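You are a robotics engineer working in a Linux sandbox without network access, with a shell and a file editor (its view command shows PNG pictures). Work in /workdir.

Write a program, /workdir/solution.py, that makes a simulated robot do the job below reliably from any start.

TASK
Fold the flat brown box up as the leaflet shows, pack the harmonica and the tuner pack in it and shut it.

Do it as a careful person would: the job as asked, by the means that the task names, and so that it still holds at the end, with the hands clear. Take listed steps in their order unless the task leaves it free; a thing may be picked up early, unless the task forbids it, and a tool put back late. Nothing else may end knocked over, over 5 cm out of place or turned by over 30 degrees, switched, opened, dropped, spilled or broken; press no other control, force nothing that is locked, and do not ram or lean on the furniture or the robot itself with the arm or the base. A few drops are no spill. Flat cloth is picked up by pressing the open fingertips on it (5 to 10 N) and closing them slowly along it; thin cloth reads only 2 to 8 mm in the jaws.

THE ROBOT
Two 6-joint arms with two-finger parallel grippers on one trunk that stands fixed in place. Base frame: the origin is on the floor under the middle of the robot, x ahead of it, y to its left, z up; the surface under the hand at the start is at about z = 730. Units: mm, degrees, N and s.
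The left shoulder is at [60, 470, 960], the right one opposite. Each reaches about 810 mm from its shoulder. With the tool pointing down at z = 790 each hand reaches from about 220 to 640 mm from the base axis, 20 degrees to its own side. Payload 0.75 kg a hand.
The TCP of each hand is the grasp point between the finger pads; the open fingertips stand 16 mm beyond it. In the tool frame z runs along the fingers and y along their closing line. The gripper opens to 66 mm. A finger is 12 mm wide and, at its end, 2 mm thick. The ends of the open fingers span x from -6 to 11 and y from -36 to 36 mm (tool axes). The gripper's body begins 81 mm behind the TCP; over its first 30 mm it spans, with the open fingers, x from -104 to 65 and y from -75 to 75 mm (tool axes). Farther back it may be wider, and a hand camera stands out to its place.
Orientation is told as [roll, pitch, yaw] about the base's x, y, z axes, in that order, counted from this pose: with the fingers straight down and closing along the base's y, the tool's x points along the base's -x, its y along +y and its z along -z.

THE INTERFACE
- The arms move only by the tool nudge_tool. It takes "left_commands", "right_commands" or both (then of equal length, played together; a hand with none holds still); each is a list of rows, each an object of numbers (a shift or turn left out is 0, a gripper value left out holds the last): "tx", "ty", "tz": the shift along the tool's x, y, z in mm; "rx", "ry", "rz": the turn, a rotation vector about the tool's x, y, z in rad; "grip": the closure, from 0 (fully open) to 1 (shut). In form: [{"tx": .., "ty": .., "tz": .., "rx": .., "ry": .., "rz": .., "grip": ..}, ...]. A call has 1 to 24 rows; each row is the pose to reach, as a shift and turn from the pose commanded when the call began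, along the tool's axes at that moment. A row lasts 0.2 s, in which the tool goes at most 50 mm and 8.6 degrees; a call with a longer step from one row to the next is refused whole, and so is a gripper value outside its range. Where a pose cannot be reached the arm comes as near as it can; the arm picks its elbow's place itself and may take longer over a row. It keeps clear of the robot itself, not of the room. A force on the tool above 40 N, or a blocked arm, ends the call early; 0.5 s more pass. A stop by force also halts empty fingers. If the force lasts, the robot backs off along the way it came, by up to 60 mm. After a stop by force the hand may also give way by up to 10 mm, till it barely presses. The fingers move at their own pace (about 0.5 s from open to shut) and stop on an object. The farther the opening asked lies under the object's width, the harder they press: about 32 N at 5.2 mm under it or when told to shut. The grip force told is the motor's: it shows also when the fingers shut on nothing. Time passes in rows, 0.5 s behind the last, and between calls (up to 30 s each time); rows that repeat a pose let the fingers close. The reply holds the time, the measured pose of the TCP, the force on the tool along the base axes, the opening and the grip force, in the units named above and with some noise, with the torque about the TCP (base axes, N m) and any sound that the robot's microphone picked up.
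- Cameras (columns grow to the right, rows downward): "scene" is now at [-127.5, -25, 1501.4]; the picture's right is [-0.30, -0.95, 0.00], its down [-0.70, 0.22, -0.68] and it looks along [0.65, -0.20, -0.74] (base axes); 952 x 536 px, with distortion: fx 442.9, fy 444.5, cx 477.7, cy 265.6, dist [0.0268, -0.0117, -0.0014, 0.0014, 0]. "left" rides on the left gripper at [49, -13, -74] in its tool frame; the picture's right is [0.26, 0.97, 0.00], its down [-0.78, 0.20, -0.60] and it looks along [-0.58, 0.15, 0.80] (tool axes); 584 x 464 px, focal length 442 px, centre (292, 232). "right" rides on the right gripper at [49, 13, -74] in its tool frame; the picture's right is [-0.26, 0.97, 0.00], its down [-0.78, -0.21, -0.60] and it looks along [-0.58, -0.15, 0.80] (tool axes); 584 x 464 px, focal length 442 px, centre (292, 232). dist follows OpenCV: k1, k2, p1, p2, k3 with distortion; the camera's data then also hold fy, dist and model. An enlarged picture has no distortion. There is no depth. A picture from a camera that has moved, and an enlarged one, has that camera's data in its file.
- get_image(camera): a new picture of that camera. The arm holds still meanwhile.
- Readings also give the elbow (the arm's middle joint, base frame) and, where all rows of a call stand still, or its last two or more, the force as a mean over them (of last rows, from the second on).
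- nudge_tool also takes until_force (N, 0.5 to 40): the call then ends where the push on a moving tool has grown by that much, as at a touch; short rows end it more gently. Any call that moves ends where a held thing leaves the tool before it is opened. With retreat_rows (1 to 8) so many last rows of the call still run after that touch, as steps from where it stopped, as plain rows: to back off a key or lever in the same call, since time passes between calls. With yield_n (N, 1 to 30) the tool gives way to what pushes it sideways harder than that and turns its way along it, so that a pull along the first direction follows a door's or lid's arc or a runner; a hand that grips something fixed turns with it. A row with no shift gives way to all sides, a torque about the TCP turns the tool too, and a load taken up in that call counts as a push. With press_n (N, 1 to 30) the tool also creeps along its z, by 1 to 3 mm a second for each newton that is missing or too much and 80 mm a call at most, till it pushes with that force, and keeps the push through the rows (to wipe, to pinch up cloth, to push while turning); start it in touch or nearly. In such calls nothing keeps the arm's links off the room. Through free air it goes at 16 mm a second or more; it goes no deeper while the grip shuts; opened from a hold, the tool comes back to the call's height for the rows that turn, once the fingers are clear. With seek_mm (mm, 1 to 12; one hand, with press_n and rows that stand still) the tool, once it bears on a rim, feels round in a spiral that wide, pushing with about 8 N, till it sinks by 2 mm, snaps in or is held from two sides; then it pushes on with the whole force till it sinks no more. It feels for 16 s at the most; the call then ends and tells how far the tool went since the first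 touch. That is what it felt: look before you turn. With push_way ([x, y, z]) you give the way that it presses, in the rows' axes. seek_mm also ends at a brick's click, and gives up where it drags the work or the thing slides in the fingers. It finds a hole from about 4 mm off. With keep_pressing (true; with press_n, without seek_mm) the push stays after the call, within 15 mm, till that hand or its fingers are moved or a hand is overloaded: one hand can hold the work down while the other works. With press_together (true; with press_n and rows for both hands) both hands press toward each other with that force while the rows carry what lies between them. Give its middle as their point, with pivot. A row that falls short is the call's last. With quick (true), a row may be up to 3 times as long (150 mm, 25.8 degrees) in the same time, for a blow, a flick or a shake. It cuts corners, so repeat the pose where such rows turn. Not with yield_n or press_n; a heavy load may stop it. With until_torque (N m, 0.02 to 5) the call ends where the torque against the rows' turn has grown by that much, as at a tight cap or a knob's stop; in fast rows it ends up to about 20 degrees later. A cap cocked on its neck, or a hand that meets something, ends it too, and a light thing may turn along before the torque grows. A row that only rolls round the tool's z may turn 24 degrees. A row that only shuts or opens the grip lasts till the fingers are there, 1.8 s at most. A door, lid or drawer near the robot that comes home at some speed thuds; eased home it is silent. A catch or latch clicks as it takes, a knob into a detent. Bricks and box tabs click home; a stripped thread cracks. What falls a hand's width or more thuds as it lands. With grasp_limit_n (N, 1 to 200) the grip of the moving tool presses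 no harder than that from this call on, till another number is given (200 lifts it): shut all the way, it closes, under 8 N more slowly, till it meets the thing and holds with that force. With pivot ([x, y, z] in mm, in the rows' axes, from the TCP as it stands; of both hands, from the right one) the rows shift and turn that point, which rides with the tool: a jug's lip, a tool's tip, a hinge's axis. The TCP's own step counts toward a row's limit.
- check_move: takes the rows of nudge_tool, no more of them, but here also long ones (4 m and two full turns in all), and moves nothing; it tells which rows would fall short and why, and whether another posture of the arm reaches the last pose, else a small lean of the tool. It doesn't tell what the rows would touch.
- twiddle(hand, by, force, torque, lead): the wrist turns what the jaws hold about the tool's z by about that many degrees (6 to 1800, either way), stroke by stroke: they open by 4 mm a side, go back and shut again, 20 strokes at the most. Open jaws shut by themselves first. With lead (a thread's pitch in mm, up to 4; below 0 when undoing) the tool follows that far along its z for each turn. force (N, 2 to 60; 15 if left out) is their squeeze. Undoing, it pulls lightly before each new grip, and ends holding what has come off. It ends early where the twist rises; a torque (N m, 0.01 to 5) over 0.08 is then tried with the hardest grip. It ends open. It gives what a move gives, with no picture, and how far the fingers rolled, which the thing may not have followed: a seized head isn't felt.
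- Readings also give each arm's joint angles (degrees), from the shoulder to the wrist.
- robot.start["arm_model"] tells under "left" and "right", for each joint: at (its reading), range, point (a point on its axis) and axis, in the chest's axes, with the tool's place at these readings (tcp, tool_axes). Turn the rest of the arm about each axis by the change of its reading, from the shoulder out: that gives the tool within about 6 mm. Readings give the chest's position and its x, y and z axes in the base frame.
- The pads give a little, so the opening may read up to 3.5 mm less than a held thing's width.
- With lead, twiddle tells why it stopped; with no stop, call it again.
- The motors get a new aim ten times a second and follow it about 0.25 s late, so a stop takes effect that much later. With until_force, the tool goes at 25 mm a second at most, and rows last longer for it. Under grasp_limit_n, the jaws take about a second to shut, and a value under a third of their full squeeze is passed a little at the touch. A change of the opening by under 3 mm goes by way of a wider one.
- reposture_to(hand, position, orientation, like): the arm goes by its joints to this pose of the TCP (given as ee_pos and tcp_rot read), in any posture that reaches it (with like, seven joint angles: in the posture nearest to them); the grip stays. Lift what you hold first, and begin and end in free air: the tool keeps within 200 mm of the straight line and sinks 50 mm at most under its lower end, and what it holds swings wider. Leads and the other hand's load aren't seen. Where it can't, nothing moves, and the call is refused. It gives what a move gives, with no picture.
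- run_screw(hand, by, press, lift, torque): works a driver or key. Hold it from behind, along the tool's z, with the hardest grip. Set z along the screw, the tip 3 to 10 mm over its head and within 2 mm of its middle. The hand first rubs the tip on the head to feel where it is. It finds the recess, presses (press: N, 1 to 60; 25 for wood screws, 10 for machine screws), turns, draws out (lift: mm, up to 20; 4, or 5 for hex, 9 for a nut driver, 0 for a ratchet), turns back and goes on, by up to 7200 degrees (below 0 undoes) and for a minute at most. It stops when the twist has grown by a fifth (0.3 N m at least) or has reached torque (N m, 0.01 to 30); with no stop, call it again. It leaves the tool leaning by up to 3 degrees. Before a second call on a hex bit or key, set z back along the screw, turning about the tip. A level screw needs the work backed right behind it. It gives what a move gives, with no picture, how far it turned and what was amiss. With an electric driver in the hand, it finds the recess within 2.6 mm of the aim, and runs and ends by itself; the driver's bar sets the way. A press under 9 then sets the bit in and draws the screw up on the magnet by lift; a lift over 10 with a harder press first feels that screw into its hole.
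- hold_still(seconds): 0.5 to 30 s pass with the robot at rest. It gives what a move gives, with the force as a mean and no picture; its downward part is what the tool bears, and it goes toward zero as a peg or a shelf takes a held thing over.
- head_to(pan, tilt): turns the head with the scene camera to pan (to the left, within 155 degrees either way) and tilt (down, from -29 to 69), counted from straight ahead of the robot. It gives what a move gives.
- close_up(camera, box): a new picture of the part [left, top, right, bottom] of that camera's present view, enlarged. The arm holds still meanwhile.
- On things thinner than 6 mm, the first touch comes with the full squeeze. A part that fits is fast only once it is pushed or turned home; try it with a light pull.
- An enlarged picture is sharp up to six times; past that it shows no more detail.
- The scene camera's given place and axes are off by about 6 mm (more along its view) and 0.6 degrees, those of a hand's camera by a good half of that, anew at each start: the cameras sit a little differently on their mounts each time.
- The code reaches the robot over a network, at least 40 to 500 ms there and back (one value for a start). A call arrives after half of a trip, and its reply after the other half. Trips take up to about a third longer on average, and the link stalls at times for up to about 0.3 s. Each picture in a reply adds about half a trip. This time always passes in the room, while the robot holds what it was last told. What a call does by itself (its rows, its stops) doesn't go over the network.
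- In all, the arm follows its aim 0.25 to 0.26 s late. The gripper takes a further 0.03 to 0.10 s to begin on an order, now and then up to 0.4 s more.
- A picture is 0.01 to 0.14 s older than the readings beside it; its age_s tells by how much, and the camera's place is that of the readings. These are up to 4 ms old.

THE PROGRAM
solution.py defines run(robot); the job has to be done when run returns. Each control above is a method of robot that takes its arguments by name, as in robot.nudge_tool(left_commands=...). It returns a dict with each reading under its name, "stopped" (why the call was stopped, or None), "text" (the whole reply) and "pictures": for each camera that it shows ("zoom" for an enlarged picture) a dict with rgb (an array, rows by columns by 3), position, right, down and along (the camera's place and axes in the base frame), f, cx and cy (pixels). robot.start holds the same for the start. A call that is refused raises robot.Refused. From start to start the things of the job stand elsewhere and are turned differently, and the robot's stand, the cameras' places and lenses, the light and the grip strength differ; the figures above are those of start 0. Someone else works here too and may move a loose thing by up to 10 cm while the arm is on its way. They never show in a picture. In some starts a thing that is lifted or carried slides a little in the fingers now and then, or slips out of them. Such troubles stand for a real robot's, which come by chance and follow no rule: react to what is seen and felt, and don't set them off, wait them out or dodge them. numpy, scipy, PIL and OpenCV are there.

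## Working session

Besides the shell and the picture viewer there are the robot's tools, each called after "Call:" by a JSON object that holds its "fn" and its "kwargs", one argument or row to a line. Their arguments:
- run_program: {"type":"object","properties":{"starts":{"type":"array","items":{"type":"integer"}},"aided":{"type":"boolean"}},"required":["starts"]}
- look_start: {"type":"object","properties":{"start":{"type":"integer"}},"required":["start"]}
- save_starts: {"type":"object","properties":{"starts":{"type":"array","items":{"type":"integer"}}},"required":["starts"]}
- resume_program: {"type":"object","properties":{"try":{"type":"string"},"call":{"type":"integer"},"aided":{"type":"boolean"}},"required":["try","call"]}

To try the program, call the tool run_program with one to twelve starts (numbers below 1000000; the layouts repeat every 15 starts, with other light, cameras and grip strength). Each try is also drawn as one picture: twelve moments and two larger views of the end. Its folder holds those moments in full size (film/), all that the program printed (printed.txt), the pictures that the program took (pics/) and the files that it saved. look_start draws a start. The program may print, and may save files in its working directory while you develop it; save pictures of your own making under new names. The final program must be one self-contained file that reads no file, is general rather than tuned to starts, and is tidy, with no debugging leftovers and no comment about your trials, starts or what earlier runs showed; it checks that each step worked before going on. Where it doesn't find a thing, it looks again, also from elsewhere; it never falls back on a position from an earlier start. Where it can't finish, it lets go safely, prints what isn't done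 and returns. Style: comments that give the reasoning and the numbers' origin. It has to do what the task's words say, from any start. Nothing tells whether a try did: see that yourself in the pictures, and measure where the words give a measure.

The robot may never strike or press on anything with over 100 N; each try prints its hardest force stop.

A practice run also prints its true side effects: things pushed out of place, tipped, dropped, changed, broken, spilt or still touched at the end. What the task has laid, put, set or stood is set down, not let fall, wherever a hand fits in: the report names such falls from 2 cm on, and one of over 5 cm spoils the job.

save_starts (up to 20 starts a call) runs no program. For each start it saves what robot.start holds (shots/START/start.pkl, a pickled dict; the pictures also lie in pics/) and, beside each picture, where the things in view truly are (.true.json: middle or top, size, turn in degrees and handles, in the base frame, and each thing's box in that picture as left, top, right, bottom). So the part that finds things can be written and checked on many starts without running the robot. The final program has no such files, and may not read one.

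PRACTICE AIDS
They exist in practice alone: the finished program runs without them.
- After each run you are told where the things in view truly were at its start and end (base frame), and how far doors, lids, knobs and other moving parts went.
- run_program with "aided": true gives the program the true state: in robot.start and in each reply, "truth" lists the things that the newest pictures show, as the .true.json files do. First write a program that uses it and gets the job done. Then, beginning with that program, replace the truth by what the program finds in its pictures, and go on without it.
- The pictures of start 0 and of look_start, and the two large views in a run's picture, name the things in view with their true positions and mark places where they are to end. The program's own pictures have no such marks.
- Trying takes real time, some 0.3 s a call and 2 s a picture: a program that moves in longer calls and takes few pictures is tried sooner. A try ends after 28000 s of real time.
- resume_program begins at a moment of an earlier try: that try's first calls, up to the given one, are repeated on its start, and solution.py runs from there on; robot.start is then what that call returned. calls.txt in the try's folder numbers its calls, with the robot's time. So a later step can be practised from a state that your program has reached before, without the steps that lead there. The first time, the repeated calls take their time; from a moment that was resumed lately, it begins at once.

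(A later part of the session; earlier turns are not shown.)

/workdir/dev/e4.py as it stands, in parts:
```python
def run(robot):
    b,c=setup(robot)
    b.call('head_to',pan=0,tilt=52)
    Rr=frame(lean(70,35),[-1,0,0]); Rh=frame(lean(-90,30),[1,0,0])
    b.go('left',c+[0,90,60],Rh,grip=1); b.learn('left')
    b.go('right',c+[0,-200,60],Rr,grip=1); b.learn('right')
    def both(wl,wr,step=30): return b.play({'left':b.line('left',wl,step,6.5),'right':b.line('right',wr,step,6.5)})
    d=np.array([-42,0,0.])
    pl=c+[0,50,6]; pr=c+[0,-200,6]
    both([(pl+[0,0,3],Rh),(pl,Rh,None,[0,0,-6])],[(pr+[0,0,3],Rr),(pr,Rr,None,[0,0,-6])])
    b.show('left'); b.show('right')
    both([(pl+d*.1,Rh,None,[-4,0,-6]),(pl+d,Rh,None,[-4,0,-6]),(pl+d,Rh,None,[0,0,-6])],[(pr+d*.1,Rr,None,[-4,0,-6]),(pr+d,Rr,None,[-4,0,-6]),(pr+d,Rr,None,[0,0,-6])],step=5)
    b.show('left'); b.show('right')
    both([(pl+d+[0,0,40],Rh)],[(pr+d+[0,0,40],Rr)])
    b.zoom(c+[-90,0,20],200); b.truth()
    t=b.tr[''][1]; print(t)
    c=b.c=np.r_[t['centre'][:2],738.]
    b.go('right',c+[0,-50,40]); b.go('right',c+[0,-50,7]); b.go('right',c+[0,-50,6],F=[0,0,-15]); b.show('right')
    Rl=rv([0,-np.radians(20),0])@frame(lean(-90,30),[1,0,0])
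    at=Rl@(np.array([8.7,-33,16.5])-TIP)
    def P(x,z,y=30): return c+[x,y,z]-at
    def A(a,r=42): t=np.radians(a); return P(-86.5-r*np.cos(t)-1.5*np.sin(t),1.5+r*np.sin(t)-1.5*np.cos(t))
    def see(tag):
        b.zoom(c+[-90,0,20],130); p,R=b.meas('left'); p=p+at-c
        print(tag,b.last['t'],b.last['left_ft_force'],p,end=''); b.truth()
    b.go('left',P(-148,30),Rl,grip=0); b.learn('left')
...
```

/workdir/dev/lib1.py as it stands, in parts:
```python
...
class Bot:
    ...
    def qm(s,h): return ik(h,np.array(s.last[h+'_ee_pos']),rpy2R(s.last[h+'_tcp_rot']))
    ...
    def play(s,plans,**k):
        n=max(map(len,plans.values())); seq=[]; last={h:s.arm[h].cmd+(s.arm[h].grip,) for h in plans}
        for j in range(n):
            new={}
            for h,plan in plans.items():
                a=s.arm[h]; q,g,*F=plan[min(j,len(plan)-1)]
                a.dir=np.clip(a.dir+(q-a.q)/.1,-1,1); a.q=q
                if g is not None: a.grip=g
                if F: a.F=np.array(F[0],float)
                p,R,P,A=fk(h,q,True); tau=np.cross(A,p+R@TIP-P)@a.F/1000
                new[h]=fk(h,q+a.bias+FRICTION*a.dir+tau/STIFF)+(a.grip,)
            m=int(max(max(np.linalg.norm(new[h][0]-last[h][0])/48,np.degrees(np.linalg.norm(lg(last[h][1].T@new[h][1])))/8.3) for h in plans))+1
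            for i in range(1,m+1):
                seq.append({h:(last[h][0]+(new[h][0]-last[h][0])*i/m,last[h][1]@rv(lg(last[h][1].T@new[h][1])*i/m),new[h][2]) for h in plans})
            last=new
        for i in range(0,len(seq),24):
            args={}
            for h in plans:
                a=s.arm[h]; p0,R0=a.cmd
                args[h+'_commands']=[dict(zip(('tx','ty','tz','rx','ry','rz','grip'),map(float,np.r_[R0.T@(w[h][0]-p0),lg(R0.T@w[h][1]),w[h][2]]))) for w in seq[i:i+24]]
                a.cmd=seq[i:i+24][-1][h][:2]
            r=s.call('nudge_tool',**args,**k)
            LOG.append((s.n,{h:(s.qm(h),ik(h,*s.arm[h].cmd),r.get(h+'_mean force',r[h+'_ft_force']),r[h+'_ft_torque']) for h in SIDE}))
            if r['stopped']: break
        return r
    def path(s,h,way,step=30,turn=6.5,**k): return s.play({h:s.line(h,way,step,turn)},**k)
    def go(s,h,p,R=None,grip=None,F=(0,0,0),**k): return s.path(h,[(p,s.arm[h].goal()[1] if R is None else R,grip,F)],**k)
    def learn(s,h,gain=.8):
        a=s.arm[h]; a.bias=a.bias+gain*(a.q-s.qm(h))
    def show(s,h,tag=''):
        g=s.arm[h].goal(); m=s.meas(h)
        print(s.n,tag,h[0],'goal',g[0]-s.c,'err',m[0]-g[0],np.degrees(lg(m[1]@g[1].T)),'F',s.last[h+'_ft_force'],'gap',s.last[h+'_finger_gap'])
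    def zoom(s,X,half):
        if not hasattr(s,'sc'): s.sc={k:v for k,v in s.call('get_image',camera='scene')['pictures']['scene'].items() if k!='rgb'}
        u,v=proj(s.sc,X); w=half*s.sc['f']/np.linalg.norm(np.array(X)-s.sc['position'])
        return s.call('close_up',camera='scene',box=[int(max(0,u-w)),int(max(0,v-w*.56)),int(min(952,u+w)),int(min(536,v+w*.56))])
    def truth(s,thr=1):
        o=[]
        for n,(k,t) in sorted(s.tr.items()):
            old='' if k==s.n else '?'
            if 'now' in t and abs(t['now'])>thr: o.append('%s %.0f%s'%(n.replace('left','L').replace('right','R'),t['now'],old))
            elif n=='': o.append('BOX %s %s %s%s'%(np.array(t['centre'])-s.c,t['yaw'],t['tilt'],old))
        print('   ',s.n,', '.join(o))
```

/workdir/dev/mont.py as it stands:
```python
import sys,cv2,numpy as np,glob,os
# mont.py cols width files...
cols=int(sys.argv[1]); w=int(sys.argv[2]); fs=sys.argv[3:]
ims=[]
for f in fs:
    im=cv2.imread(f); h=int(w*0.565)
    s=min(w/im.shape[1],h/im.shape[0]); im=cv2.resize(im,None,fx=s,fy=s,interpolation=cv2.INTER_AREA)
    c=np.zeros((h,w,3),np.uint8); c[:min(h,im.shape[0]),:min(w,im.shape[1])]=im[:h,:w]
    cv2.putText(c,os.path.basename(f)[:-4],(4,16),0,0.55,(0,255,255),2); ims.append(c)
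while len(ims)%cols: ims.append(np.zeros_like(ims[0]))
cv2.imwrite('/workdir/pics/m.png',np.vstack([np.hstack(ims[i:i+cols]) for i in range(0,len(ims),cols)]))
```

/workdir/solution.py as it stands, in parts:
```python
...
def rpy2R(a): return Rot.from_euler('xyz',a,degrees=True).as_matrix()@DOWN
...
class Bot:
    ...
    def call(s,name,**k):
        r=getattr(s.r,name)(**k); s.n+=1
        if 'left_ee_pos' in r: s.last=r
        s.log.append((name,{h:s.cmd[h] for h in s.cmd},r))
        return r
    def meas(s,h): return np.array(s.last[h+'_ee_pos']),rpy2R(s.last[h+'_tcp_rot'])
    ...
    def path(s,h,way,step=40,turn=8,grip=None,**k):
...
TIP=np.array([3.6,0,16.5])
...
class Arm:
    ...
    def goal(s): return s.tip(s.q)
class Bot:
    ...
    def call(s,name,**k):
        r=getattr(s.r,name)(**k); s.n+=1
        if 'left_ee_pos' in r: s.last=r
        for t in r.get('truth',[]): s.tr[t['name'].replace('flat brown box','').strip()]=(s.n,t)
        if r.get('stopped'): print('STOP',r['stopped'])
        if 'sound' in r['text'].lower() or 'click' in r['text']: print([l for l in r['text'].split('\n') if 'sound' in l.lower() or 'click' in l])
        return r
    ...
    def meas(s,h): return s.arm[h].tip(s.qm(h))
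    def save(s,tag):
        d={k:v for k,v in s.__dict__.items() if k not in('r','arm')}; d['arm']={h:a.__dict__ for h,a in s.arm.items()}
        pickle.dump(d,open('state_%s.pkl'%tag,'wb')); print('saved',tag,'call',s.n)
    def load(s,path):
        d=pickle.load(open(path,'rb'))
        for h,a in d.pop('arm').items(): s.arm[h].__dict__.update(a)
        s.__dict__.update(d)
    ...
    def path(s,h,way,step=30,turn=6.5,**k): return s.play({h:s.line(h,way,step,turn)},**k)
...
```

View /workdir/runs/015_start0/film.png

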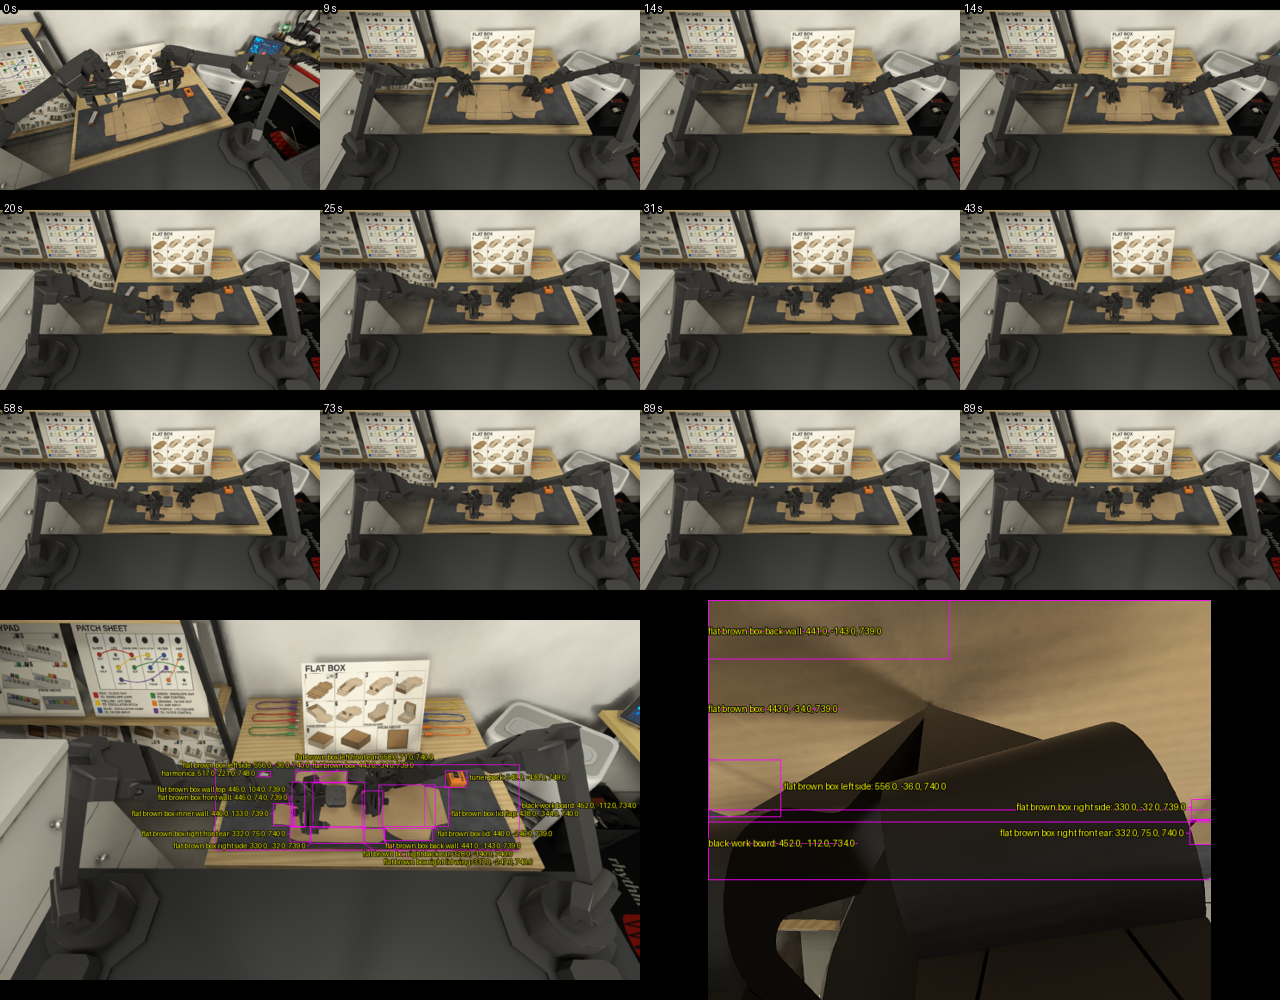

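```bash
cd /workdir; python3 - <<'EOF'
s=open('dev/lib1.py').read()
s=s.replace("""            if r['stopped']: break
        return r""","""            if r['stopped']:
                for h in plans:
                    a=s.arm[h]; a.cmd=(np.array(r[h+'_ee_pos']),rpy2R(r[h+'_tcp_rot'])); a.q=s.qm(h); a.F=np.zeros(3)
                break
        return r""")
open('dev/lib1.py','w').write(s)
s=open('dev/e4.py').read()
a=s.index("    d=np.array([-42"); e=s.index("    b.go('right',c+[0,-50,40])")
s=s[:a]+"""    goal=c[0]-42
    for k in range(3):
        d=np.array([goal-c[0],0,0.])
        if abs(d[0])<3: break
        pl=c+[0,50,5]; pr=c+[0,-200,6]; N=[0,0,-12]; T=[7*np.sign(d[0]),0,-12]
        both([(pl+[0,0,3],Rh),(pl,Rh,None,N)],[(pr+[0,0,3],Rr),(pr,Rr,None,N)])
        b.show('left'); b.show('right')
        both([(pl+d*.1,Rh,None,T),(pl+d,Rh,None,T)],[(pr+d*.1,Rr,None,T),(pr+d,Rr,None,T)],step=5)
        b.show('left'); b.show('right')
        both([(pl+d,Rh,None,N),(pl+d+[0,0,40],Rh)],[(pr+d,Rr,None,N),(pr+d+[0,0,40],Rr)])
        b.zoom(c+[-90,0,20],200); b.truth()
        t=b.tr[''][1]
        c=b.c=np.r_[t['centre'][:2],738.]
    if abs(goal-c[0])>4: return
"""+s[e:]
open('dev/e4.py','w').write(s)
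EOF
cat dev/{lib0,kin,lib1,setup0,e4}.py > solution.py
```

```text
(no output)
```

Call:
{"fn": "run_program", "kwargs": {
  "starts": [0],
  "aided": true
}}

```text
start 0: the program ran to its end; ended at 26 s after 16 calls; force stops 0; side effects: none; picture: runs/016_start0/film.png
truly, at the start (base frame, mm): flat brown box middle [451.0, -34.0, 739.0], turned -180.0 degrees; harmonica middle [517.0, 221.0, 748.0], turned 159.0 degrees; flat brown box inside top [451.0, -36.0, 741.0], turned -180.0 degrees; tuner pack middle [549.0, -430.0, 749.0], turned 180.0 degrees; flat brown box right lid wing middle [350.0, -249.0, 739.0], turned to 0.0 degrees (shut 90.0, open 0.0); flat brown box right back ear middle [339.0, -142.0, 739.0], turned to 0.0 degrees (shut 90.0, open 0.0); flat brown box lid middle [452.0, -245.0, 739.0], turned to 0.0 degrees (shut 90.0, open 0.0); flat brown box back wall middle [452.0, -142.0, 739.0], turned to -0.0 degrees (shut 90.0, open 0.0); black work board middle [452.0, -112.0, 734.0], turned -90.0 degrees; flat brown box right side middle [338.0, -34.0, 739.0], turned to -0.0 degrees (shut 90.0, open 0.0); flat brown box lid flap middle [453.0, -344.0, 739.0], turned to 0.0 degrees (shut 90.0, open 0.0); flat brown box left lid wing middle [555.0, -248.0, 739.0], turned to 0.0 degrees (shut 90.0, open 0.0); flat brown box left back ear middle [565.0, -141.0, 739.0], turned to 0.0 degrees (shut 90.0, open 0.0); flat brown box right front ear middle [338.0, 73.0, 739.0], turned to -0.0 degrees (shut 90.0, open 0.0); flat brown box left side middle [564.0, -33.0, 739.0], turned to -0.0 degrees (shut 90.0, open 0.0); flat brown box front wall middle [451.0, 74.0, 739.0], turned to -0.0 degrees (shut 90.0, open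 0.0)
truly, at the end (base frame, mm): flat brown box middle [434.0, -34.0, 739.0], turned 180.0 degrees; harmonica middle [517.0, 221.0, 748.0], turned 159.0 degrees; flat brown box inside top [434.0, -35.0, 741.0], turned 180.0 degrees; tuner pack middle [549.0, -430.0, 749.0], turned 180.0 degrees; flat brown box lid middle [433.0, -245.0, 739.0], turned to 0.0 degrees (shut 90.0, open 0.0); flat brown box front wall middle [435.0, 75.0, 740.0], turned to 0.0 degrees (shut 90.0, open 0.0); flat brown box right lid wing middle [331.0, -247.0, 740.0], turned to 0.3 degrees (shut 90.0, open 0.0); flat brown box wall top middle [435.0, 105.0, 740.0], turned to 0.0 degrees (shut 90.0, open 0.0); flat brown box right front ear middle [322.0, 75.0, 740.0], turned to 0.0 degrees (shut 90.0, open 0.0); flat brown box right side middle [321.0, -33.0, 740.0], turned to 0.0 degrees (shut 90.0, open 0.0); flat brown box back wall middle [434.0, -142.0, 739.0], turned to -0.0 degrees (shut 90.0, open 0.0); flat brown box lid flap middle [432.0, -343.0, 740.0], turned to 0.1 degrees (shut 90.0, open 0.0); flat brown box inner wall middle [435.0, 134.0, 740.0], turned to 0.0 degrees (shut 90.0, open 0.0); flat brown box left lid wing middle [535.0, -249.0, 740.0], turned to 0.2 degrees (shut 90.0, open 0.0); flat brown box right back ear middle [321.0, -140.0, 740.0], turned to 0.1 degrees (shut 90.0, open 0.0); black work board middle [452.0, -112.0, 734.0], turned -90.0 degrees
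truly, parts that move: flat brown box right lid wing turns from 90 (shut) to 0 (open) degrees: 0 at the start, 0 to 0.3 on the way, 0.3 at the end; flat brown box right back ear turns from 90 (shut) to 0 (open) degrees: 0 at the start, 0 to 0.1 on the way, 0.1 at the end; flat brown box lid turns from 90 (shut) to 0 (open) degrees: 0 at the start, 0 to 0 on the way, 0 at the end; flat brown box back wall turns from 90 (shut) to 0 (open) degrees: -0 at the start, -0 to -0 on the way, -0 at the end; flat brown box right side turns from 90 (shut) to 0 (open) degrees: -0 at the start, -0 to 0.1 on the way, 0 at the end; flat brown box lid flap turns from 90 (shut) to 0 (open) degrees: 0 at the start, 0 to 0.1 on the way, 0.1 at the end; flat brown box left lid wing turns from 90 (shut) to 0 (open) degrees: 0 at the start, 0 to 0.2 on the way, 0.2 at the end; flat brown box left back ear turns from 90 (shut) to 0 (open) degrees: 0 at the start, 0 to 0 on the way, 0 at the end
4  l goal [-0. 50.  5.] err [-1.3  2.9 -1.9] [0.2 0.6 0.1] F [-4.0, 4.5, 16.7] gap 0.0
4  r goal [  -0. -200.    6.] err [-0.8  0.3 -0.1] [0.2 0.4 0.2] F [-3.5, -3.5, 16.4] gap 0.0
5  l goal [-42.  50.   5.] err [-4.7  2.8 -0.7] [ 0.4  0.5 -0.7] F [8.9, -1.2, 7.7] gap 0.0
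5  r goal [ -42. -200.    6.] err [-4.7  0.9  0.4] [-0.2  0.1  0.8] F [6.2, -0.3, 5.2] gap 0.0
    8 BOX [-7.  0.  1.] 180.0 0
9  l goal [-0. 50.  5.] err [-1.5  3.7 -2. ] [0.4 0.9 0.1] F [-7.9, 8.4, 20.0] gap 0.0
9  r goal [  -0. -200.    6.] err [-2.5 -0.4 -0.4] [0.1 0.7 0. ] F [-7.1, -5.4, 18.6] gap 0.0
10  l goal [-35.  50.   5.] err [-2.2  3.5 -0.8] [ 0.2  0.5 -0.7] F [8.3, -0.6, 9.7] gap 0.0
10  r goal [ -35. -200.    6.] err [-4.6  1.1  0.3] [-0.   0.3  0.9] F [6.2, -0.1, 5.1] gap 0.0
    12 BOX [-6.  0.  1.] 180.0 0
13  l goal [-0. 50.  5.] err [-4.9  1.5 -1.8] [ 0.3  0.7 -0.1] F [-7.1, 6.5, 19.6] gap 0.0
13  r goal [   0. -200.    6.] err [-3.6  0.5 -0.2] [0.  0.4 0.4] F [-8.3, -6.3, 17.7] gap 0.0
14  l goal [-29.  50.   5.] err [-2.1  2.7 -0.7] [ 0.1  0.3 -0.5] F [8.1, -0.9, 9.1] gap 0.0
14  r goal [ -29. -200.    6.] err [-5.5  0.2  0.4] [-0.2  0.4  0.8] F [6.0, 0.8, 5.3] gap 0.0
    16 BOX [-4.  0.  1.] 180.0 0
```

```bash
cd /workdir; python3 - <<'EOF'
s=open('dev/e4.py').read()
a=s.index("    goal=c[0]-42"); e=s.index("    b.go('right',c+[0,-50,40])")
s=s[:a]+"""    goal=c[0]-42
    d=np.array([-42-8,0,0.])
    pl=c+[82.5+2+8,163,2]; pr=c+[127+2+8,-227,2]; N=[0,0,-6]; T=[-3,0,-6]; up=np.array([0,0,40])
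    both([(pl+up,Rh),(pl+[0,0,3],Rh),(pl,Rh,None,N)],[(pr+up,Rr),(pr+[0,0,3],Rr),(pr,Rr,None,N)])
    b.show('left'); b.show('right')
    both([(pl+d*.1,Rh,None,T),(pl+d,Rh,None,T)],[(pr+d*.1,Rr,None,T),(pr+d,Rr,None,T)],step=5)
    b.show('left'); b.show('right')
    both([(pl+d,Rh,None,N),(pl+d+[4,0,10],Rh),(pl+d+up,Rh)],[(pr+d,Rr,None,N),(pr+d+[4,0,10],Rr),(pr+d+up,Rr)])
    b.zoom(c+[-90,0,20],200); b.truth()
    t=b.tr[''][1]
    c=b.c=np.r_[t['centre'][:2],738.]
    if abs(goal-c[0])>6: return
"""+s[e:]
open('dev/e4.py','w').write(s)
EOF
cat dev/{lib0,kin,lib1,setup0,e4}.py > solution.py
```

```text
(no output)
```

Call:
{"fn": "run_program", "kwargs": {
  "starts": [0],
  "aided": true
}}

```text
start 0: the program ran to its end; ended at 91 s after 46 calls; force stops 0; side effects: gear box is still touched; gear box right side is still touched; picture: runs/017_start0/film.png
truly, at the start (base frame, mm): flat brown box middle [451.0, -34.0, 739.0], turned -180.0 degrees; harmonica middle [517.0, 221.0, 748.0], turned 159.0 degrees; flat brown box inside top [451.0, -36.0, 741.0], turned -180.0 degrees; tuner pack middle [549.0, -430.0, 749.0], turned 180.0 degrees; flat brown box right lid wing middle [350.0, -249.0, 739.0], turned to 0.0 degrees (shut 90.0, open 0.0); flat brown box right back ear middle [339.0, -142.0, 739.0], turned to 0.0 degrees (shut 90.0, open 0.0); flat brown box lid middle [452.0, -245.0, 739.0], turned to 0.0 degrees (shut 90.0, open 0.0); flat brown box back wall middle [452.0, -142.0, 739.0], turned to -0.0 degrees (shut 90.0, open 0.0); black work board middle [452.0, -112.0, 734.0], turned -90.0 degrees; flat brown box right side middle [338.0, -34.0, 739.0], turned to -0.0 degrees (shut 90.0, open 0.0); flat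 brown box lid flap middle [453.0, -344.0, 739.0], turned to 0.0 degrees (shut 90.0, open 0.0); flat brown box left lid wing middle [555.0, -248.0, 739.0], turned to 0.0 degrees (shut 90.0, open 0.0); flat brown box left back ear middle [565.0, -141.0, 739.0], turned to 0.0 degrees (shut 90.0, open 0.0); flat brown box right front ear middle [338.0, 73.0, 739.0], turned to -0.0 degrees (shut 90.0, open 0.0); flat brown box left side middle [564.0, -33.0, 739.0], turned to -0.0 degrees (shut 90.0, open 0.0); flat brown box front wall middle [451.0, 74.0, 739.0], turned to -0.0 degrees (shut 90.0, open 0.0)
truly, at the end (base frame, mm): flat brown box middle [412.0, -33.0, 739.0], turned 179.0 degrees; harmonica middle [517.0, 221.0, 748.0], turned 159.0 degrees; flat brown box inside top [411.0, -35.0, 741.0], turned 179.0 degrees; tuner pack middle [549.0, -430.0, 749.0], turned 180.0 degrees; flat brown box right side middle [313.0, -32.0, 763.0], turned to 63.2 degrees (shut 90.0, open 0.0); black work board middle [452.0, -112.0, 734.0], turned -90.0 degrees; flat brown box back wall middle [410.0, -142.0, 739.0], turned to 0.1 degrees (shut 90.0, open 0.0); flat brown box right front ear middle [314.0, 75.0, 763.0], turned to 0.0 degrees (shut 90.0, open 0.0); flat brown box right back ear middle [312.0, -140.0, 763.0], turned to 0.1 degrees (shut 90.0, open 0.0); flat brown box left back ear middle [523.0, -142.0, 740.0], turned to 0.1 degrees (shut 90.0, open 0.0); flat brown box left side middle [525.0, -35.0, 740.0], turned to 0.1 degrees (shut 90.0, open 0.0); flat brown box front wall middle [413.0, 75.0, 739.0], turned to -0.0 degrees (shut 90.0, open 0.0); flat brown box wall top middle [413.0, 105.0, 740.0], turned to -0.0 degrees (shut 90.0, open 0.0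); flat brown box lid middle [409.0, -245.0, 739.0], turned to -0.1 degrees (shut 90.0, open 0.0); flat brown box inner wall middle [413.0, 134.0, 740.0], turned to 0.0 degrees (shut 90.0, open 0.0); flat brown box right lid wing middle [307.0, -247.0, 739.0], turned to 0.0 degrees (shut 90.0, open 0.0)
truly, parts that move: flat brown box right lid wing turns from 90 (shut) to 0 (open) degrees: 0 at the start, 0 to 0 on the way, 0 at the end; flat brown box right back ear turns from 90 (shut) to 0 (open) degrees: 0 at the start, 0 to 0.1 on the way, 0.1 at the end; flat brown box lid turns from 90 (shut) to 0 (open) degrees: 0 at the start, -0.1 to 0 on the way, -0.1 at the end; flat brown box back wall turns from 90 (shut) to 0 (open) degrees: -0 at the start, -0 to 0.1 on the way, 0.1 at the end; flat brown box right side turns from 90 (shut) to 0 (open) degrees: -0 at the start, -0 to 114.7 on the way, 63.2 at the end; flat brown box lid flap turns from 90 (shut) to 0 (open) degrees: 0 at the start, 0 to 0 on the way, 0 at the end; flat brown box left lid wing turns from 90 (shut) to 0 (open) degrees: 0 at the start, -0.1 to 0 on the way, -0 at the end; flat brown box left back ear turns from 90 (shut) to 0 (open) degrees: 0 at the start, 0 to 0.1 on the way, 0.1 at the end
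4  l goal [ 92.5 163.    2. ] err [-0.9  1.7 -2.2] [-0.2  0.6  0.2] F [-3.2, 2.3, 10.5] gap 0.0
4  r goal [ 137. -227.    2.] err [-1.4 -0.7  1.8] [0.2 0.6 0. ] F [-10.0, -5.2, 15.7] gap 0.0
5  l goal [ 42.5 163.    2. ] err [ 0.3  4.1 -1.1] [-0.   0.5 -0.2] F [8.1, -0.5, 1.8] gap 0.0
5  r goal [  87. -227.    2.] err [ 2.  -1.9  2.5] [ 0.3 -0.2  0. ] F [6.8, -0.3, 2.7] gap 0.0
    8 BOX [-41.   1.   1.] 180.0 0
11  r goal [ -0. -50.   6.] err [ 1.8 -1.3 -0.6] [-0.1 -0.2 -0.1] F [-1.2, -2.0, 16.9] gap 0.0
down 23.4 [-3.2, 5.3, 4.7] [-149.5   31.1   -7.6]    14 BOX [0. 0. 1.] 180.0 0
saved pre call 14
push 24.4 [-4.4, 5.3, 5.9] [-136.3   31.4   -7.5]    16 BOX [0. 0. 1.] 180.0 0
lifted 27.2 [-6.5, 2.3, -5.0] [-132.1   32.    13.2]    18 BOX [1. 0. 1.] 180.0 0, R side 24
50 28.7 [-4.3, 2.5, -5.5] [-129.3   29.5   21. ]    20 BOX [1. 0. 1.] 180.0 0, R side 32
back 30.3 [-3.2, 0.2, 1.3] [-134.2   26.6    5.8]    22 BOX [1. 0. 1.] 180.0 0, R side 15
at 70 32.5 [-5.0, 2.0, -3.0] [-115.6   26.4   35. ]    24 BOX [1. 0. 1.] 180.0 0, R side 54
back 34.2 [-1.9, -1.5, 1.4] [-127.5   26.5   21.4]    26 BOX [1. 0. 1.] 180.0 0, R side 34
later 45.0 [-0.4, 0.4, 1.7] [-128.5   27.6   19.2]    28 BOX [1. 0. 1.] 180.0 0, R side 32
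at 90 47.2 [-6.9, 5.7, 1.3] [-102.    25.2   40.5]    30 BOX [1. 0. 1.] 179.0 0, R side 70
back 49.2 [-1.3, -0.3, 2.4] [-121.4   26.4   27. ]    32 BOX [1. 0. 1.] 179.0 0, R side 44
later 59.9 [-1.3, 0.0, 2.1] [-122.2   27.4   24.7]    34 BOX [1. 0. 1.] 179.0 0, R side 42
at 110 62.2 [-6.2, 5.4, 1.9] [-88.6  23.2  38.5]    36 BOX [1. 0. 1.] 179.0 0, R side 88
back 64.6 [-0.7, -0.8, 0.9] [-114.6   29.2   33.5]    38 BOX [2. 0. 1.] 179.0 0, R side 54
later 75.3 [-0.3, 0.3, 2.1] [-115.8   30.5   31.2]    40 BOX [2. 0. 1.] 179.0 0, R side 52
at 130 77.8 [-6.5, 3.0, 4.0] [-71.5  23.2  34.4]    42 BOX [2. 0. 1.] 179.0 0, R side 115
back 80.2 [1.7, -3.6, -3.0] [-106.9   29.1   37. ]    44 BOX [2. 0. 1.] 179.0 0, R side 63
later 90.9 [1.1, -2.0, -2.1] [-107.5   29.1   38.4]    46 BOX [2. 0. 1.] 179.0 0, R side 63
saved a call 46
```

```bash
cd /workdir; ls runs/017_start0/pics | grep zoom.png | tr '\n' ' '; P=runs/017_start0/pics; python3 dev/mont.py 3 500 $(ls $P/*zoom.png | sed -n '3p;4p;10p;13p;16p;18p')
```

```text
010_zoom.png 017_zoom.png 019_zoom.png 021_zoom.png 024_zoom.png 026_zoom.png 028_zoom.png 031_zoom.png 034_zoom.png 036_zoom.png 038_zoom.png 041_zoom.png 043_zoom.png 045_zoom.png 048_zoom.png 050_zoom.png 052_zoom.png 055_zoom.png 
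```

View /workdir/pics/m.png

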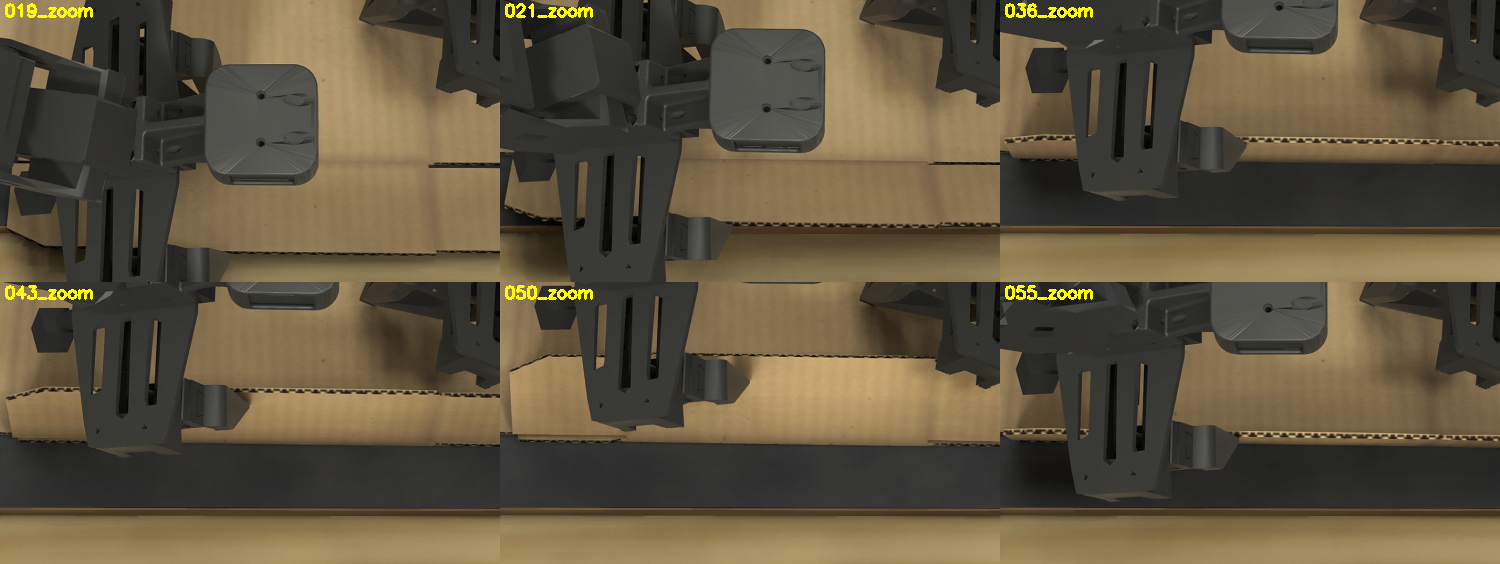

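```bash
cd /workdir; cat > dev/e5.py <<'EOF'
def run(robot):
    b=Bot(robot); b.load('/workdir/runs/017_start0/state_a.pkl'); c=b.c+[2,0,0]
    Rl=b.arm['left'].goal()[1]
    at=Rl@(np.array([8.7,-33,16.5])-TIP)
    def P(x,z,y=30): return c+[x,y,z]-at
    def A(a,r=42): t=np.radians(a); return P(-86.5-r*np.cos(t)-1.5*np.sin(t),1.5+r*np.sin(t)-1.5*np.cos(t))
    def W(a,f=4): t=np.radians(a); return (A(a),Rl,None,f*np.array([np.sin(t),0,np.cos(t)]))
    def see(tag):
        b.zoom(c+[-90,0,20],130); p,R=b.meas('left'); p=p+at-c
        print(tag,b.last['t'],b.last['left_ft_force'],p,end=''); b.truth()
    def free(a):
        b.path('left',[(A(t),Rl) for t in range(a,19,-10)],step=12); see('free')
    free(60); b.call('hold_still',seconds=20); see('later')
    for a,hold in ((120,0),(120,0),(120,20),(150,0),(170,0),(170,20)):
        b.path('left',[W(t) for t in range(20,a+1,10)],step=12); see('at %d'%a)
        if hold: b.call('hold_still',seconds=hold); see('held')
        free(a)
    b.call('hold_still',seconds=30); see('later')
    b.call('hold_still',seconds=30); see('later')
    b.save('a')
EOF
cat dev/{lib0,kin,lib1,setup0,e5}.py > solution.py
```

```text
(no output)
```

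Call:
{"fn": "resume_program", "kwargs": {
  "try": "017_start0",
  "call": 46,
  "aided": true
}}

```text
start 0: the program ran to its end; ended at 258 s after 36 calls; force stops 0; side effects: gear box is still touched; picture: runs/018_start0/film.png
truly, at the start (base frame, mm): flat brown box middle [451.0, -34.0, 739.0], turned -180.0 degrees; harmonica middle [517.0, 221.0, 748.0], turned 159.0 degrees; flat brown box inside top [451.0, -36.0, 741.0], turned -180.0 degrees; tuner pack middle [549.0, -430.0, 749.0], turned 180.0 degrees; flat brown box right lid wing middle [350.0, -249.0, 739.0], turned to 0.0 degrees (shut 90.0, open 0.0); flat brown box right back ear middle [339.0, -142.0, 739.0], turned to 0.0 degrees (shut 90.0, open 0.0); flat brown box lid middle [452.0, -245.0, 739.0], turned to 0.0 degrees (shut 90.0, open 0.0); flat brown box back wall middle [452.0, -142.0, 739.0], turned to -0.0 degrees (shut 90.0, open 0.0); black work board middle [452.0, -112.0, 734.0], turned -90.0 degrees; flat brown box right side middle [338.0, -34.0, 739.0], turned to -0.0 degrees (shut 90.0, open 0.0); flat brown box lid flap middle [453.0, -344.0, 739.0], turned to 0.0 degrees (shut 90.0, open 0.0); flat brown box left lid wing middle [555.0, -248.0, 739.0], turned to 0.0 degrees (shut 90.0, open 0.0); flat brown box left back ear middle [565.0, -141.0, 739.0], turned to 0.0 degrees (shut 90.0, open 0.0); flat brown box right front ear middle [338.0, 73.0, 739.0], turned to -0.0 degrees (shut 90.0, open 0.0); flat brown box left side middle [564.0, -33.0, 739.0], turned to -0.0 degrees (shut 90.0, open 0.0); flat brown box front wall middle [451.0, 74.0, 739.0], turned to -0.0 degrees (shut 90.0, open 0.0)
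truly, at the end (base frame, mm): flat brown box middle [414.0, -35.0, 739.0], turned 179.0 degrees; harmonica middle [517.0, 220.0, 748.0], turned 159.0 degrees; flat brown box inside top [414.0, -37.0, 741.0], turned 179.0 degrees; tuner pack middle [549.0, -430.0, 749.0], turned 180.0 degrees; flat brown box right side middle [329.0, -34.0, 766.0], turned to 94.6 degrees (shut 90.0, open 0.0); black work board middle [452.0, -112.0, 734.0], turned -90.0 degrees; flat brown box back wall middle [412.0, -144.0, 739.0], turned to 0.1 degrees (shut 90.0, open 0.0); flat brown box right front ear middle [312.0, 67.0, 767.0], turned to -39.5 degrees (shut 90.0, open 0.0); flat brown box right back ear middle [312.0, -137.0, 767.0], turned to -34.3 degrees (shut 90.0, open 0.0); flat brown box left back ear middle [525.0, -144.0, 740.0], turned to 0.1 degrees (shut 90.0, open 0.0); flat brown box left side middle [527.0, -37.0, 740.0], turned to 0.1 degrees (shut 90.0, open 0.0); flat brown box front wall middle [415.0, 73.0, 739.0], turned to -0.0 degrees (shut 90.0, open 0.0); flat brown box wall top middle [415.0, 103.0, 740.0], turned to -0.0 degrees (shut 90.0, open 0.0); flat brown box lid middle [411.0, -247.0, 740.0], turned to -0.1 degrees (shut 90.0, open 0.0); flat brown box inner wall middle [416.0, 132.0, 739.0], turned to 0.0 degrees (shut 90.0, open 0.0); flat brown box right lid wing middle [309.0, -249.0, 740.0], turned to 0.0 degrees (shut 90.0, open 0.0)
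truly, parts that move: flat brown box right lid wing turns from 90 (shut) to 0 (open) degrees: 0 at the start, 0 to 0 on the way, 0 at the end; flat brown box right back ear turns from 90 (shut) to 0 (open) degrees: 0 at the start, -61.6 to 0.1 on the way, -34.3 at the end; flat brown box lid turns from 90 (shut) to 0 (open) degrees: 0 at the start, -0.1 to 0 on the way, -0.1 at the end; flat brown box back wall turns from 90 (shut) to 0 (open) degrees: -0 at the start, -0 to 0.2 on the way, 0.1 at the end; flat brown box right side turns from 90 (shut) to 0 (open) degrees: -0 at the start, -0 to 158.3 on the way, 94.6 at the end; flat brown box lid flap turns from 90 (shut) to 0 (open) degrees: 0 at the start, 0 to 0 on the way, 0 at the end; flat brown box left lid wing turns from 90 (shut) to 0 (open) degrees: 0 at the start, -0.1 to 0 on the way, -0 at the end; flat brown box left back ear turns from 90 (shut) to 0 (open) degrees: 0 at the start, 0 to 0.1 on the way, 0.1 at the end
free 92.8 [0.2, 0.1, 1.0] [-122.7   29.4   14.2]    48 BOX [2. 0. 1.] 179.0 0, R side 58
later 113.5 [0.1, -0.2, 0.8] [-126.    30.6   10.2]    50 BOX [1. 0. 1.] 179.0 0, R side 58
at 120 116.4 [-5.3, 3.5, 2.9] [-66.4  30.9  36.4]    52 BOX [1. 0. 1.] 179.0 0, R side 123
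free 119.5 [-0.6, 0.0, 1.7] [-123.9   28.4   15.4]    54 BOX [1. 0. 1.] 179.0 0, R side 63
at 120 122.5 [-4.8, 3.3, 2.9] [-64.4  31.   36.2]    56 BOX [1. 0. 1.] 179.0 0, R side 125
free 125.4 [-0.9, 0.6, 2.4] [-123.7   29.9   13.3]    58 BOX [1. 0. 1.] 179.0 0, R side 67
at 120 128.3 [-4.9, 2.1, 3.8] [-64.   32.4  36.1]    60 BOX [1. 0. 1.] 179.0 0, R side 125
held 149.3 [-2.9, 0.5, 2.5] [-62.3  32.2  35.1]    62 BOX [2. 0. 1.] 179.0 0, R side 128
free 152.2 [0.3, -0.5, 1.6] [-124.7   28.5   15.9]    64 BOX [2. 0. 1.] 179.0 0, R side 76
at 150 155.8 [-10.7, 11.8, 15.5] [-54.2  30.   25.8]    66 BOX [2. 0. 1.] 179.0 0, R back ear -18, R front ear -18, R side 144
free 159.4 [-0.5, -0.7, 1.1] [-124.6   29.5   14.4]    68 BOX [2. 0. 1.] 179.0 0, R back ear -7, R front ear -7, R side 80
at 170 163.3 [-15.2, 20.4, 28.2] [-49.9  25.9  20.9]    70 BOX [ 2. -1.  1.] 179.0 0, R back ear -46, R front ear -47, R side 153
free 167.3 [-0.5, -0.1, 1.5] [-123.2   29.6   15.1]    72 BOX [ 2. -1.  1.] 179.0 0, R back ear -28, R front ear -31, R side 86
at 170 171.2 [-13.5, 18.2, 23.2] [-46.7  29.7  17.3]    74 BOX [ 2. -1.  1.] 179.0 0, R back ear -61, R front ear -69, R side 158
held 191.9 [-8.3, 9.8, 19.2] [-44.9  27.6  17.4]    76 BOX [ 4. -3.  1.] 179.0 0, R back ear -62, R front ear -70, R side 158
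free 195.9 [0.7, -0.5, 2.0] [-123.5   28.    15.9]    78 BOX [ 4. -3.  1.] 179.0 0, R back ear -34, R front ear -40, R side 95
later 226.6 [0.3, 0.0, 0.0] [-125.8   30.2   10.9]    80 BOX [ 4. -3.  1.] 179.0 0, R back ear -34, R front ear -40, R side 95
later 257.5 [-0.4, 0.3, 0.3] [-126.5   30.2    9.5]    82 BOX [ 4. -2.  1.] 179.0 0, R back ear -34, R front ear -40, R side 95
saved a call 82
```

```bash
cd /workdir; python3 - <<'EOF'
s=open('dev/e5.py').read()
a=s.index("    free(60)")
s=s[:a]+"""    def hold(n):
        while n>0: b.call('hold_still',seconds=min(n,30)); n-=30
    for a,h in ((90,30),(90,90),(125,3),(125,10),(125,30),(125,60),(125,120)):
        b.path('left',[W(t,3) for t in range(40+a%10,a+1,10)],step=12)
        hold(h); see('held %d'%h)
        b.path('left',[(A(t),Rl) for t in range(a,39,-10)],step=12); see('free')
    hold(30); see('later')
"""
open('dev/e5.py','w').write(s)
EOF
cat dev/{lib0,kin,lib1,setup0,e5}.py > solution.py
```

```text
(no output)
```

Call:
{"fn": "resume_program", "kwargs": {
  "try": "017_start0",
  "call": 46,
  "aided": true
}}

```text
start 0: the program ran to its end; ended at 506 s after 43 calls; force stops 0; side effects: gear box is still touched; picture: runs/019_start0/film.png
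truly, at the start (base frame, mm): flat brown box middle [451.0, -34.0, 739.0], turned -180.0 degrees; harmonica middle [517.0, 221.0, 748.0], turned 159.0 degrees; flat brown box inside top [451.0, -36.0, 741.0], turned -180.0 degrees; tuner pack middle [549.0, -430.0, 749.0], turned 180.0 degrees; flat brown box right lid wing middle [350.0, -249.0, 739.0], turned to 0.0 degrees (shut 90.0, open 0.0); flat brown box right back ear middle [339.0, -142.0, 739.0], turned to 0.0 degrees (shut 90.0, open 0.0); flat brown box lid middle [452.0, -245.0, 739.0], turned to 0.0 degrees (shut 90.0, open 0.0); flat brown box back wall middle [452.0, -142.0, 739.0], turned to -0.0 degrees (shut 90.0, open 0.0); black work board middle [452.0, -112.0, 734.0], turned -90.0 degrees; flat brown box right side middle [338.0, -34.0, 739.0], turned to -0.0 degrees (shut 90.0, open 0.0); flat brown box lid flap middle [453.0, -344.0, 739.0], turned to 0.0 degrees (shut 90.0, open 0.0); flat brown box left lid wing middle [555.0, -248.0, 739.0], turned to 0.0 degrees (shut 90.0, open 0.0); flat brown box left back ear middle [565.0, -141.0, 739.0], turned to 0.0 degrees (shut 90.0, open 0.0); flat brown box right front ear middle [338.0, 73.0, 739.0], turned to -0.0 degrees (shut 90.0, open 0.0); flat brown box left side middle [564.0, -33.0, 739.0], turned to -0.0 degrees (shut 90.0, open 0.0); flat brown box front wall middle [451.0, 74.0, 739.0], turned to -0.0 degrees (shut 90.0, open 0.0)
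truly, at the end (base frame, mm): flat brown box middle [414.0, -34.0, 739.0], turned 178.0 degrees; harmonica middle [518.0, 221.0, 748.0], turned 159.0 degrees; flat brown box inside top [414.0, -36.0, 741.0], turned 178.0 degrees; tuner pack middle [549.0, -430.0, 749.0], turned 180.0 degrees; flat brown box right side middle [321.0, -31.0, 765.0], turned to 76.7 degrees (shut 90.0, open 0.0); black work board middle [452.0, -112.0, 734.0], turned -90.0 degrees; flat brown box back wall middle [410.0, -142.0, 739.0], turned to 0.1 degrees (shut 90.0, open 0.0); flat brown box right front ear middle [325.0, 76.0, 765.0], turned to 0.0 degrees (shut 90.0, open 0.0); flat brown box right back ear middle [318.0, -139.0, 765.0], turned to 0.1 degrees (shut 90.0, open 0.0); flat brown box left back ear middle [523.0, -145.0, 740.0], turned to 0.2 degrees (shut 90.0, open 0.0); flat brown box left side middle [527.0, -38.0, 740.0], turned to 0.2 degrees (shut 90.0, open 0.0); flat brown box front wall middle [417.0, 74.0, 739.0], turned to -0.0 degrees (shut 90.0, open 0.0); flat brown box wall top middle [418.0, 104.0, 739.0], turned to -0.0 degrees (shut 90.0, open 0.0); flat brown box lid middle [407.0, -245.0, 740.0], turned to -0.1 degrees (shut 90.0, open 0.0); flat brown box inner wall middle [419.0, 133.0, 739.0], turned to 0.0 degrees (shut 90.0, open 0.0); flat brown box right lid wing middle [305.0, -246.0, 739.0], turned to 0.0 degrees (shut 90.0, open 0.0)
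truly, parts that move: flat brown box right lid wing turns from 90 (shut) to 0 (open) degrees: 0 at the start, 0 to 0 on the way, 0 at the end; flat brown box right back ear turns from 90 (shut) to 0 (open) degrees: 0 at the start, 0 to 0.1 on the way, 0.1 at the end; flat brown box lid turns from 90 (shut) to 0 (open) degrees: 0 at the start, -0.1 to 0 on the way, -0.1 at the end; flat brown box back wall turns from 90 (shut) to 0 (open) degrees: -0 at the start, -0 to 0.1 on the way, 0.1 at the end; flat brown box right side turns from 90 (shut) to 0 (open) degrees: -0 at the start, -0 to 129.4 on the way, 76.7 at the end; flat brown box lid flap turns from 90 (shut) to 0 (open) degrees: 0 at the start, 0 to 0 on the way, 0 at the end; flat brown box left lid wing turns from 90 (shut) to 0 (open) degrees: 0 at the start, 0 to 0 on the way, 0 at the end; flat brown box left back ear turns from 90 (shut) to 0 (open) degrees: 0 at the start, 0 to 0.2 on the way, 0.2 at the end
held 30 123.6 [-2.4, 0.9, 2.4] [-83.   30.5  42.3]    49 BOX [ 2. -1.  1.] 179.0 0, R side 98
free 125.7 [0.4, -0.8, 0.4] [-118.    28.9   26.7]    51 BOX [ 2. -1.  1.] 179.0 0, R side 58
held 90 219.6 [-2.4, 0.5, 2.1] [-80.5  31.3  42.5]    56 BOX [ 3. -1.  1.] 179.0 0, R side 99
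free 221.5 [-0.2, -0.2, 2.1] [-117.5   28.6   27.2]    58 BOX [ 3. -1.  1.] 179.0 0, R side 58
held 3 227.6 [-5.4, 3.1, 2.0] [-65.9  29.4  33.2]    61 BOX [ 3. -1.  1.] 179.0 0, R side 124
free 230.2 [1.2, 0.2, 2.1] [-116.6   30.3   29.4]    63 BOX [ 3. -1.  1.] 179.0 0, R side 70
held 10 243.3 [-3.9, 2.2, 1.7] [-63.9  30.1  34.8]    66 BOX [ 3. -1.  1.] 179.0 0, R side 124
free 245.8 [-0.7, -0.7, 1.1] [-114.8   30.4   28.6]    68 BOX [ 3. -1.  1.] 179.0 0, R side 73
held 30 278.9 [-2.5, 1.3, 2.4] [-61.9  31.   33.4]    71 BOX [ 3. -1.  1.] 179.0 0, R side 128
free 281.5 [0.4, -0.3, 1.6] [-115.2   28.    31. ]    73 BOX [ 3. -1.  1.] 179.0 0, R side 76
held 60 345.2 [-2.1, 0.2, 2.1] [-60.5  32.   32.5]    77 BOX [ 4. -1.  1.] 179.0 0, R side 129
free 347.7 [0.7, -0.7, 1.0] [-116.1   29.6   29.2]    79 BOX [ 4. -1.  1.] 179.0 0, R side 77
held 120 472.6 [-1.3, -0.3, 2.1] [-59.6  31.3  32.8]    85 BOX [ 4. -1.  1.] 178.0 0, R side 129
free 475.1 [0.1, -0.9, 2.1] [-115.8   28.7   27.7]    87 BOX [ 4. -1.  1.] 178.0 0, R side 77
later 505.8 [0.3, 0.6, -0.3] [-117.    31.6   23.1]    89 BOX [ 4. -1.  1.] 178.0 0, R side 77
```

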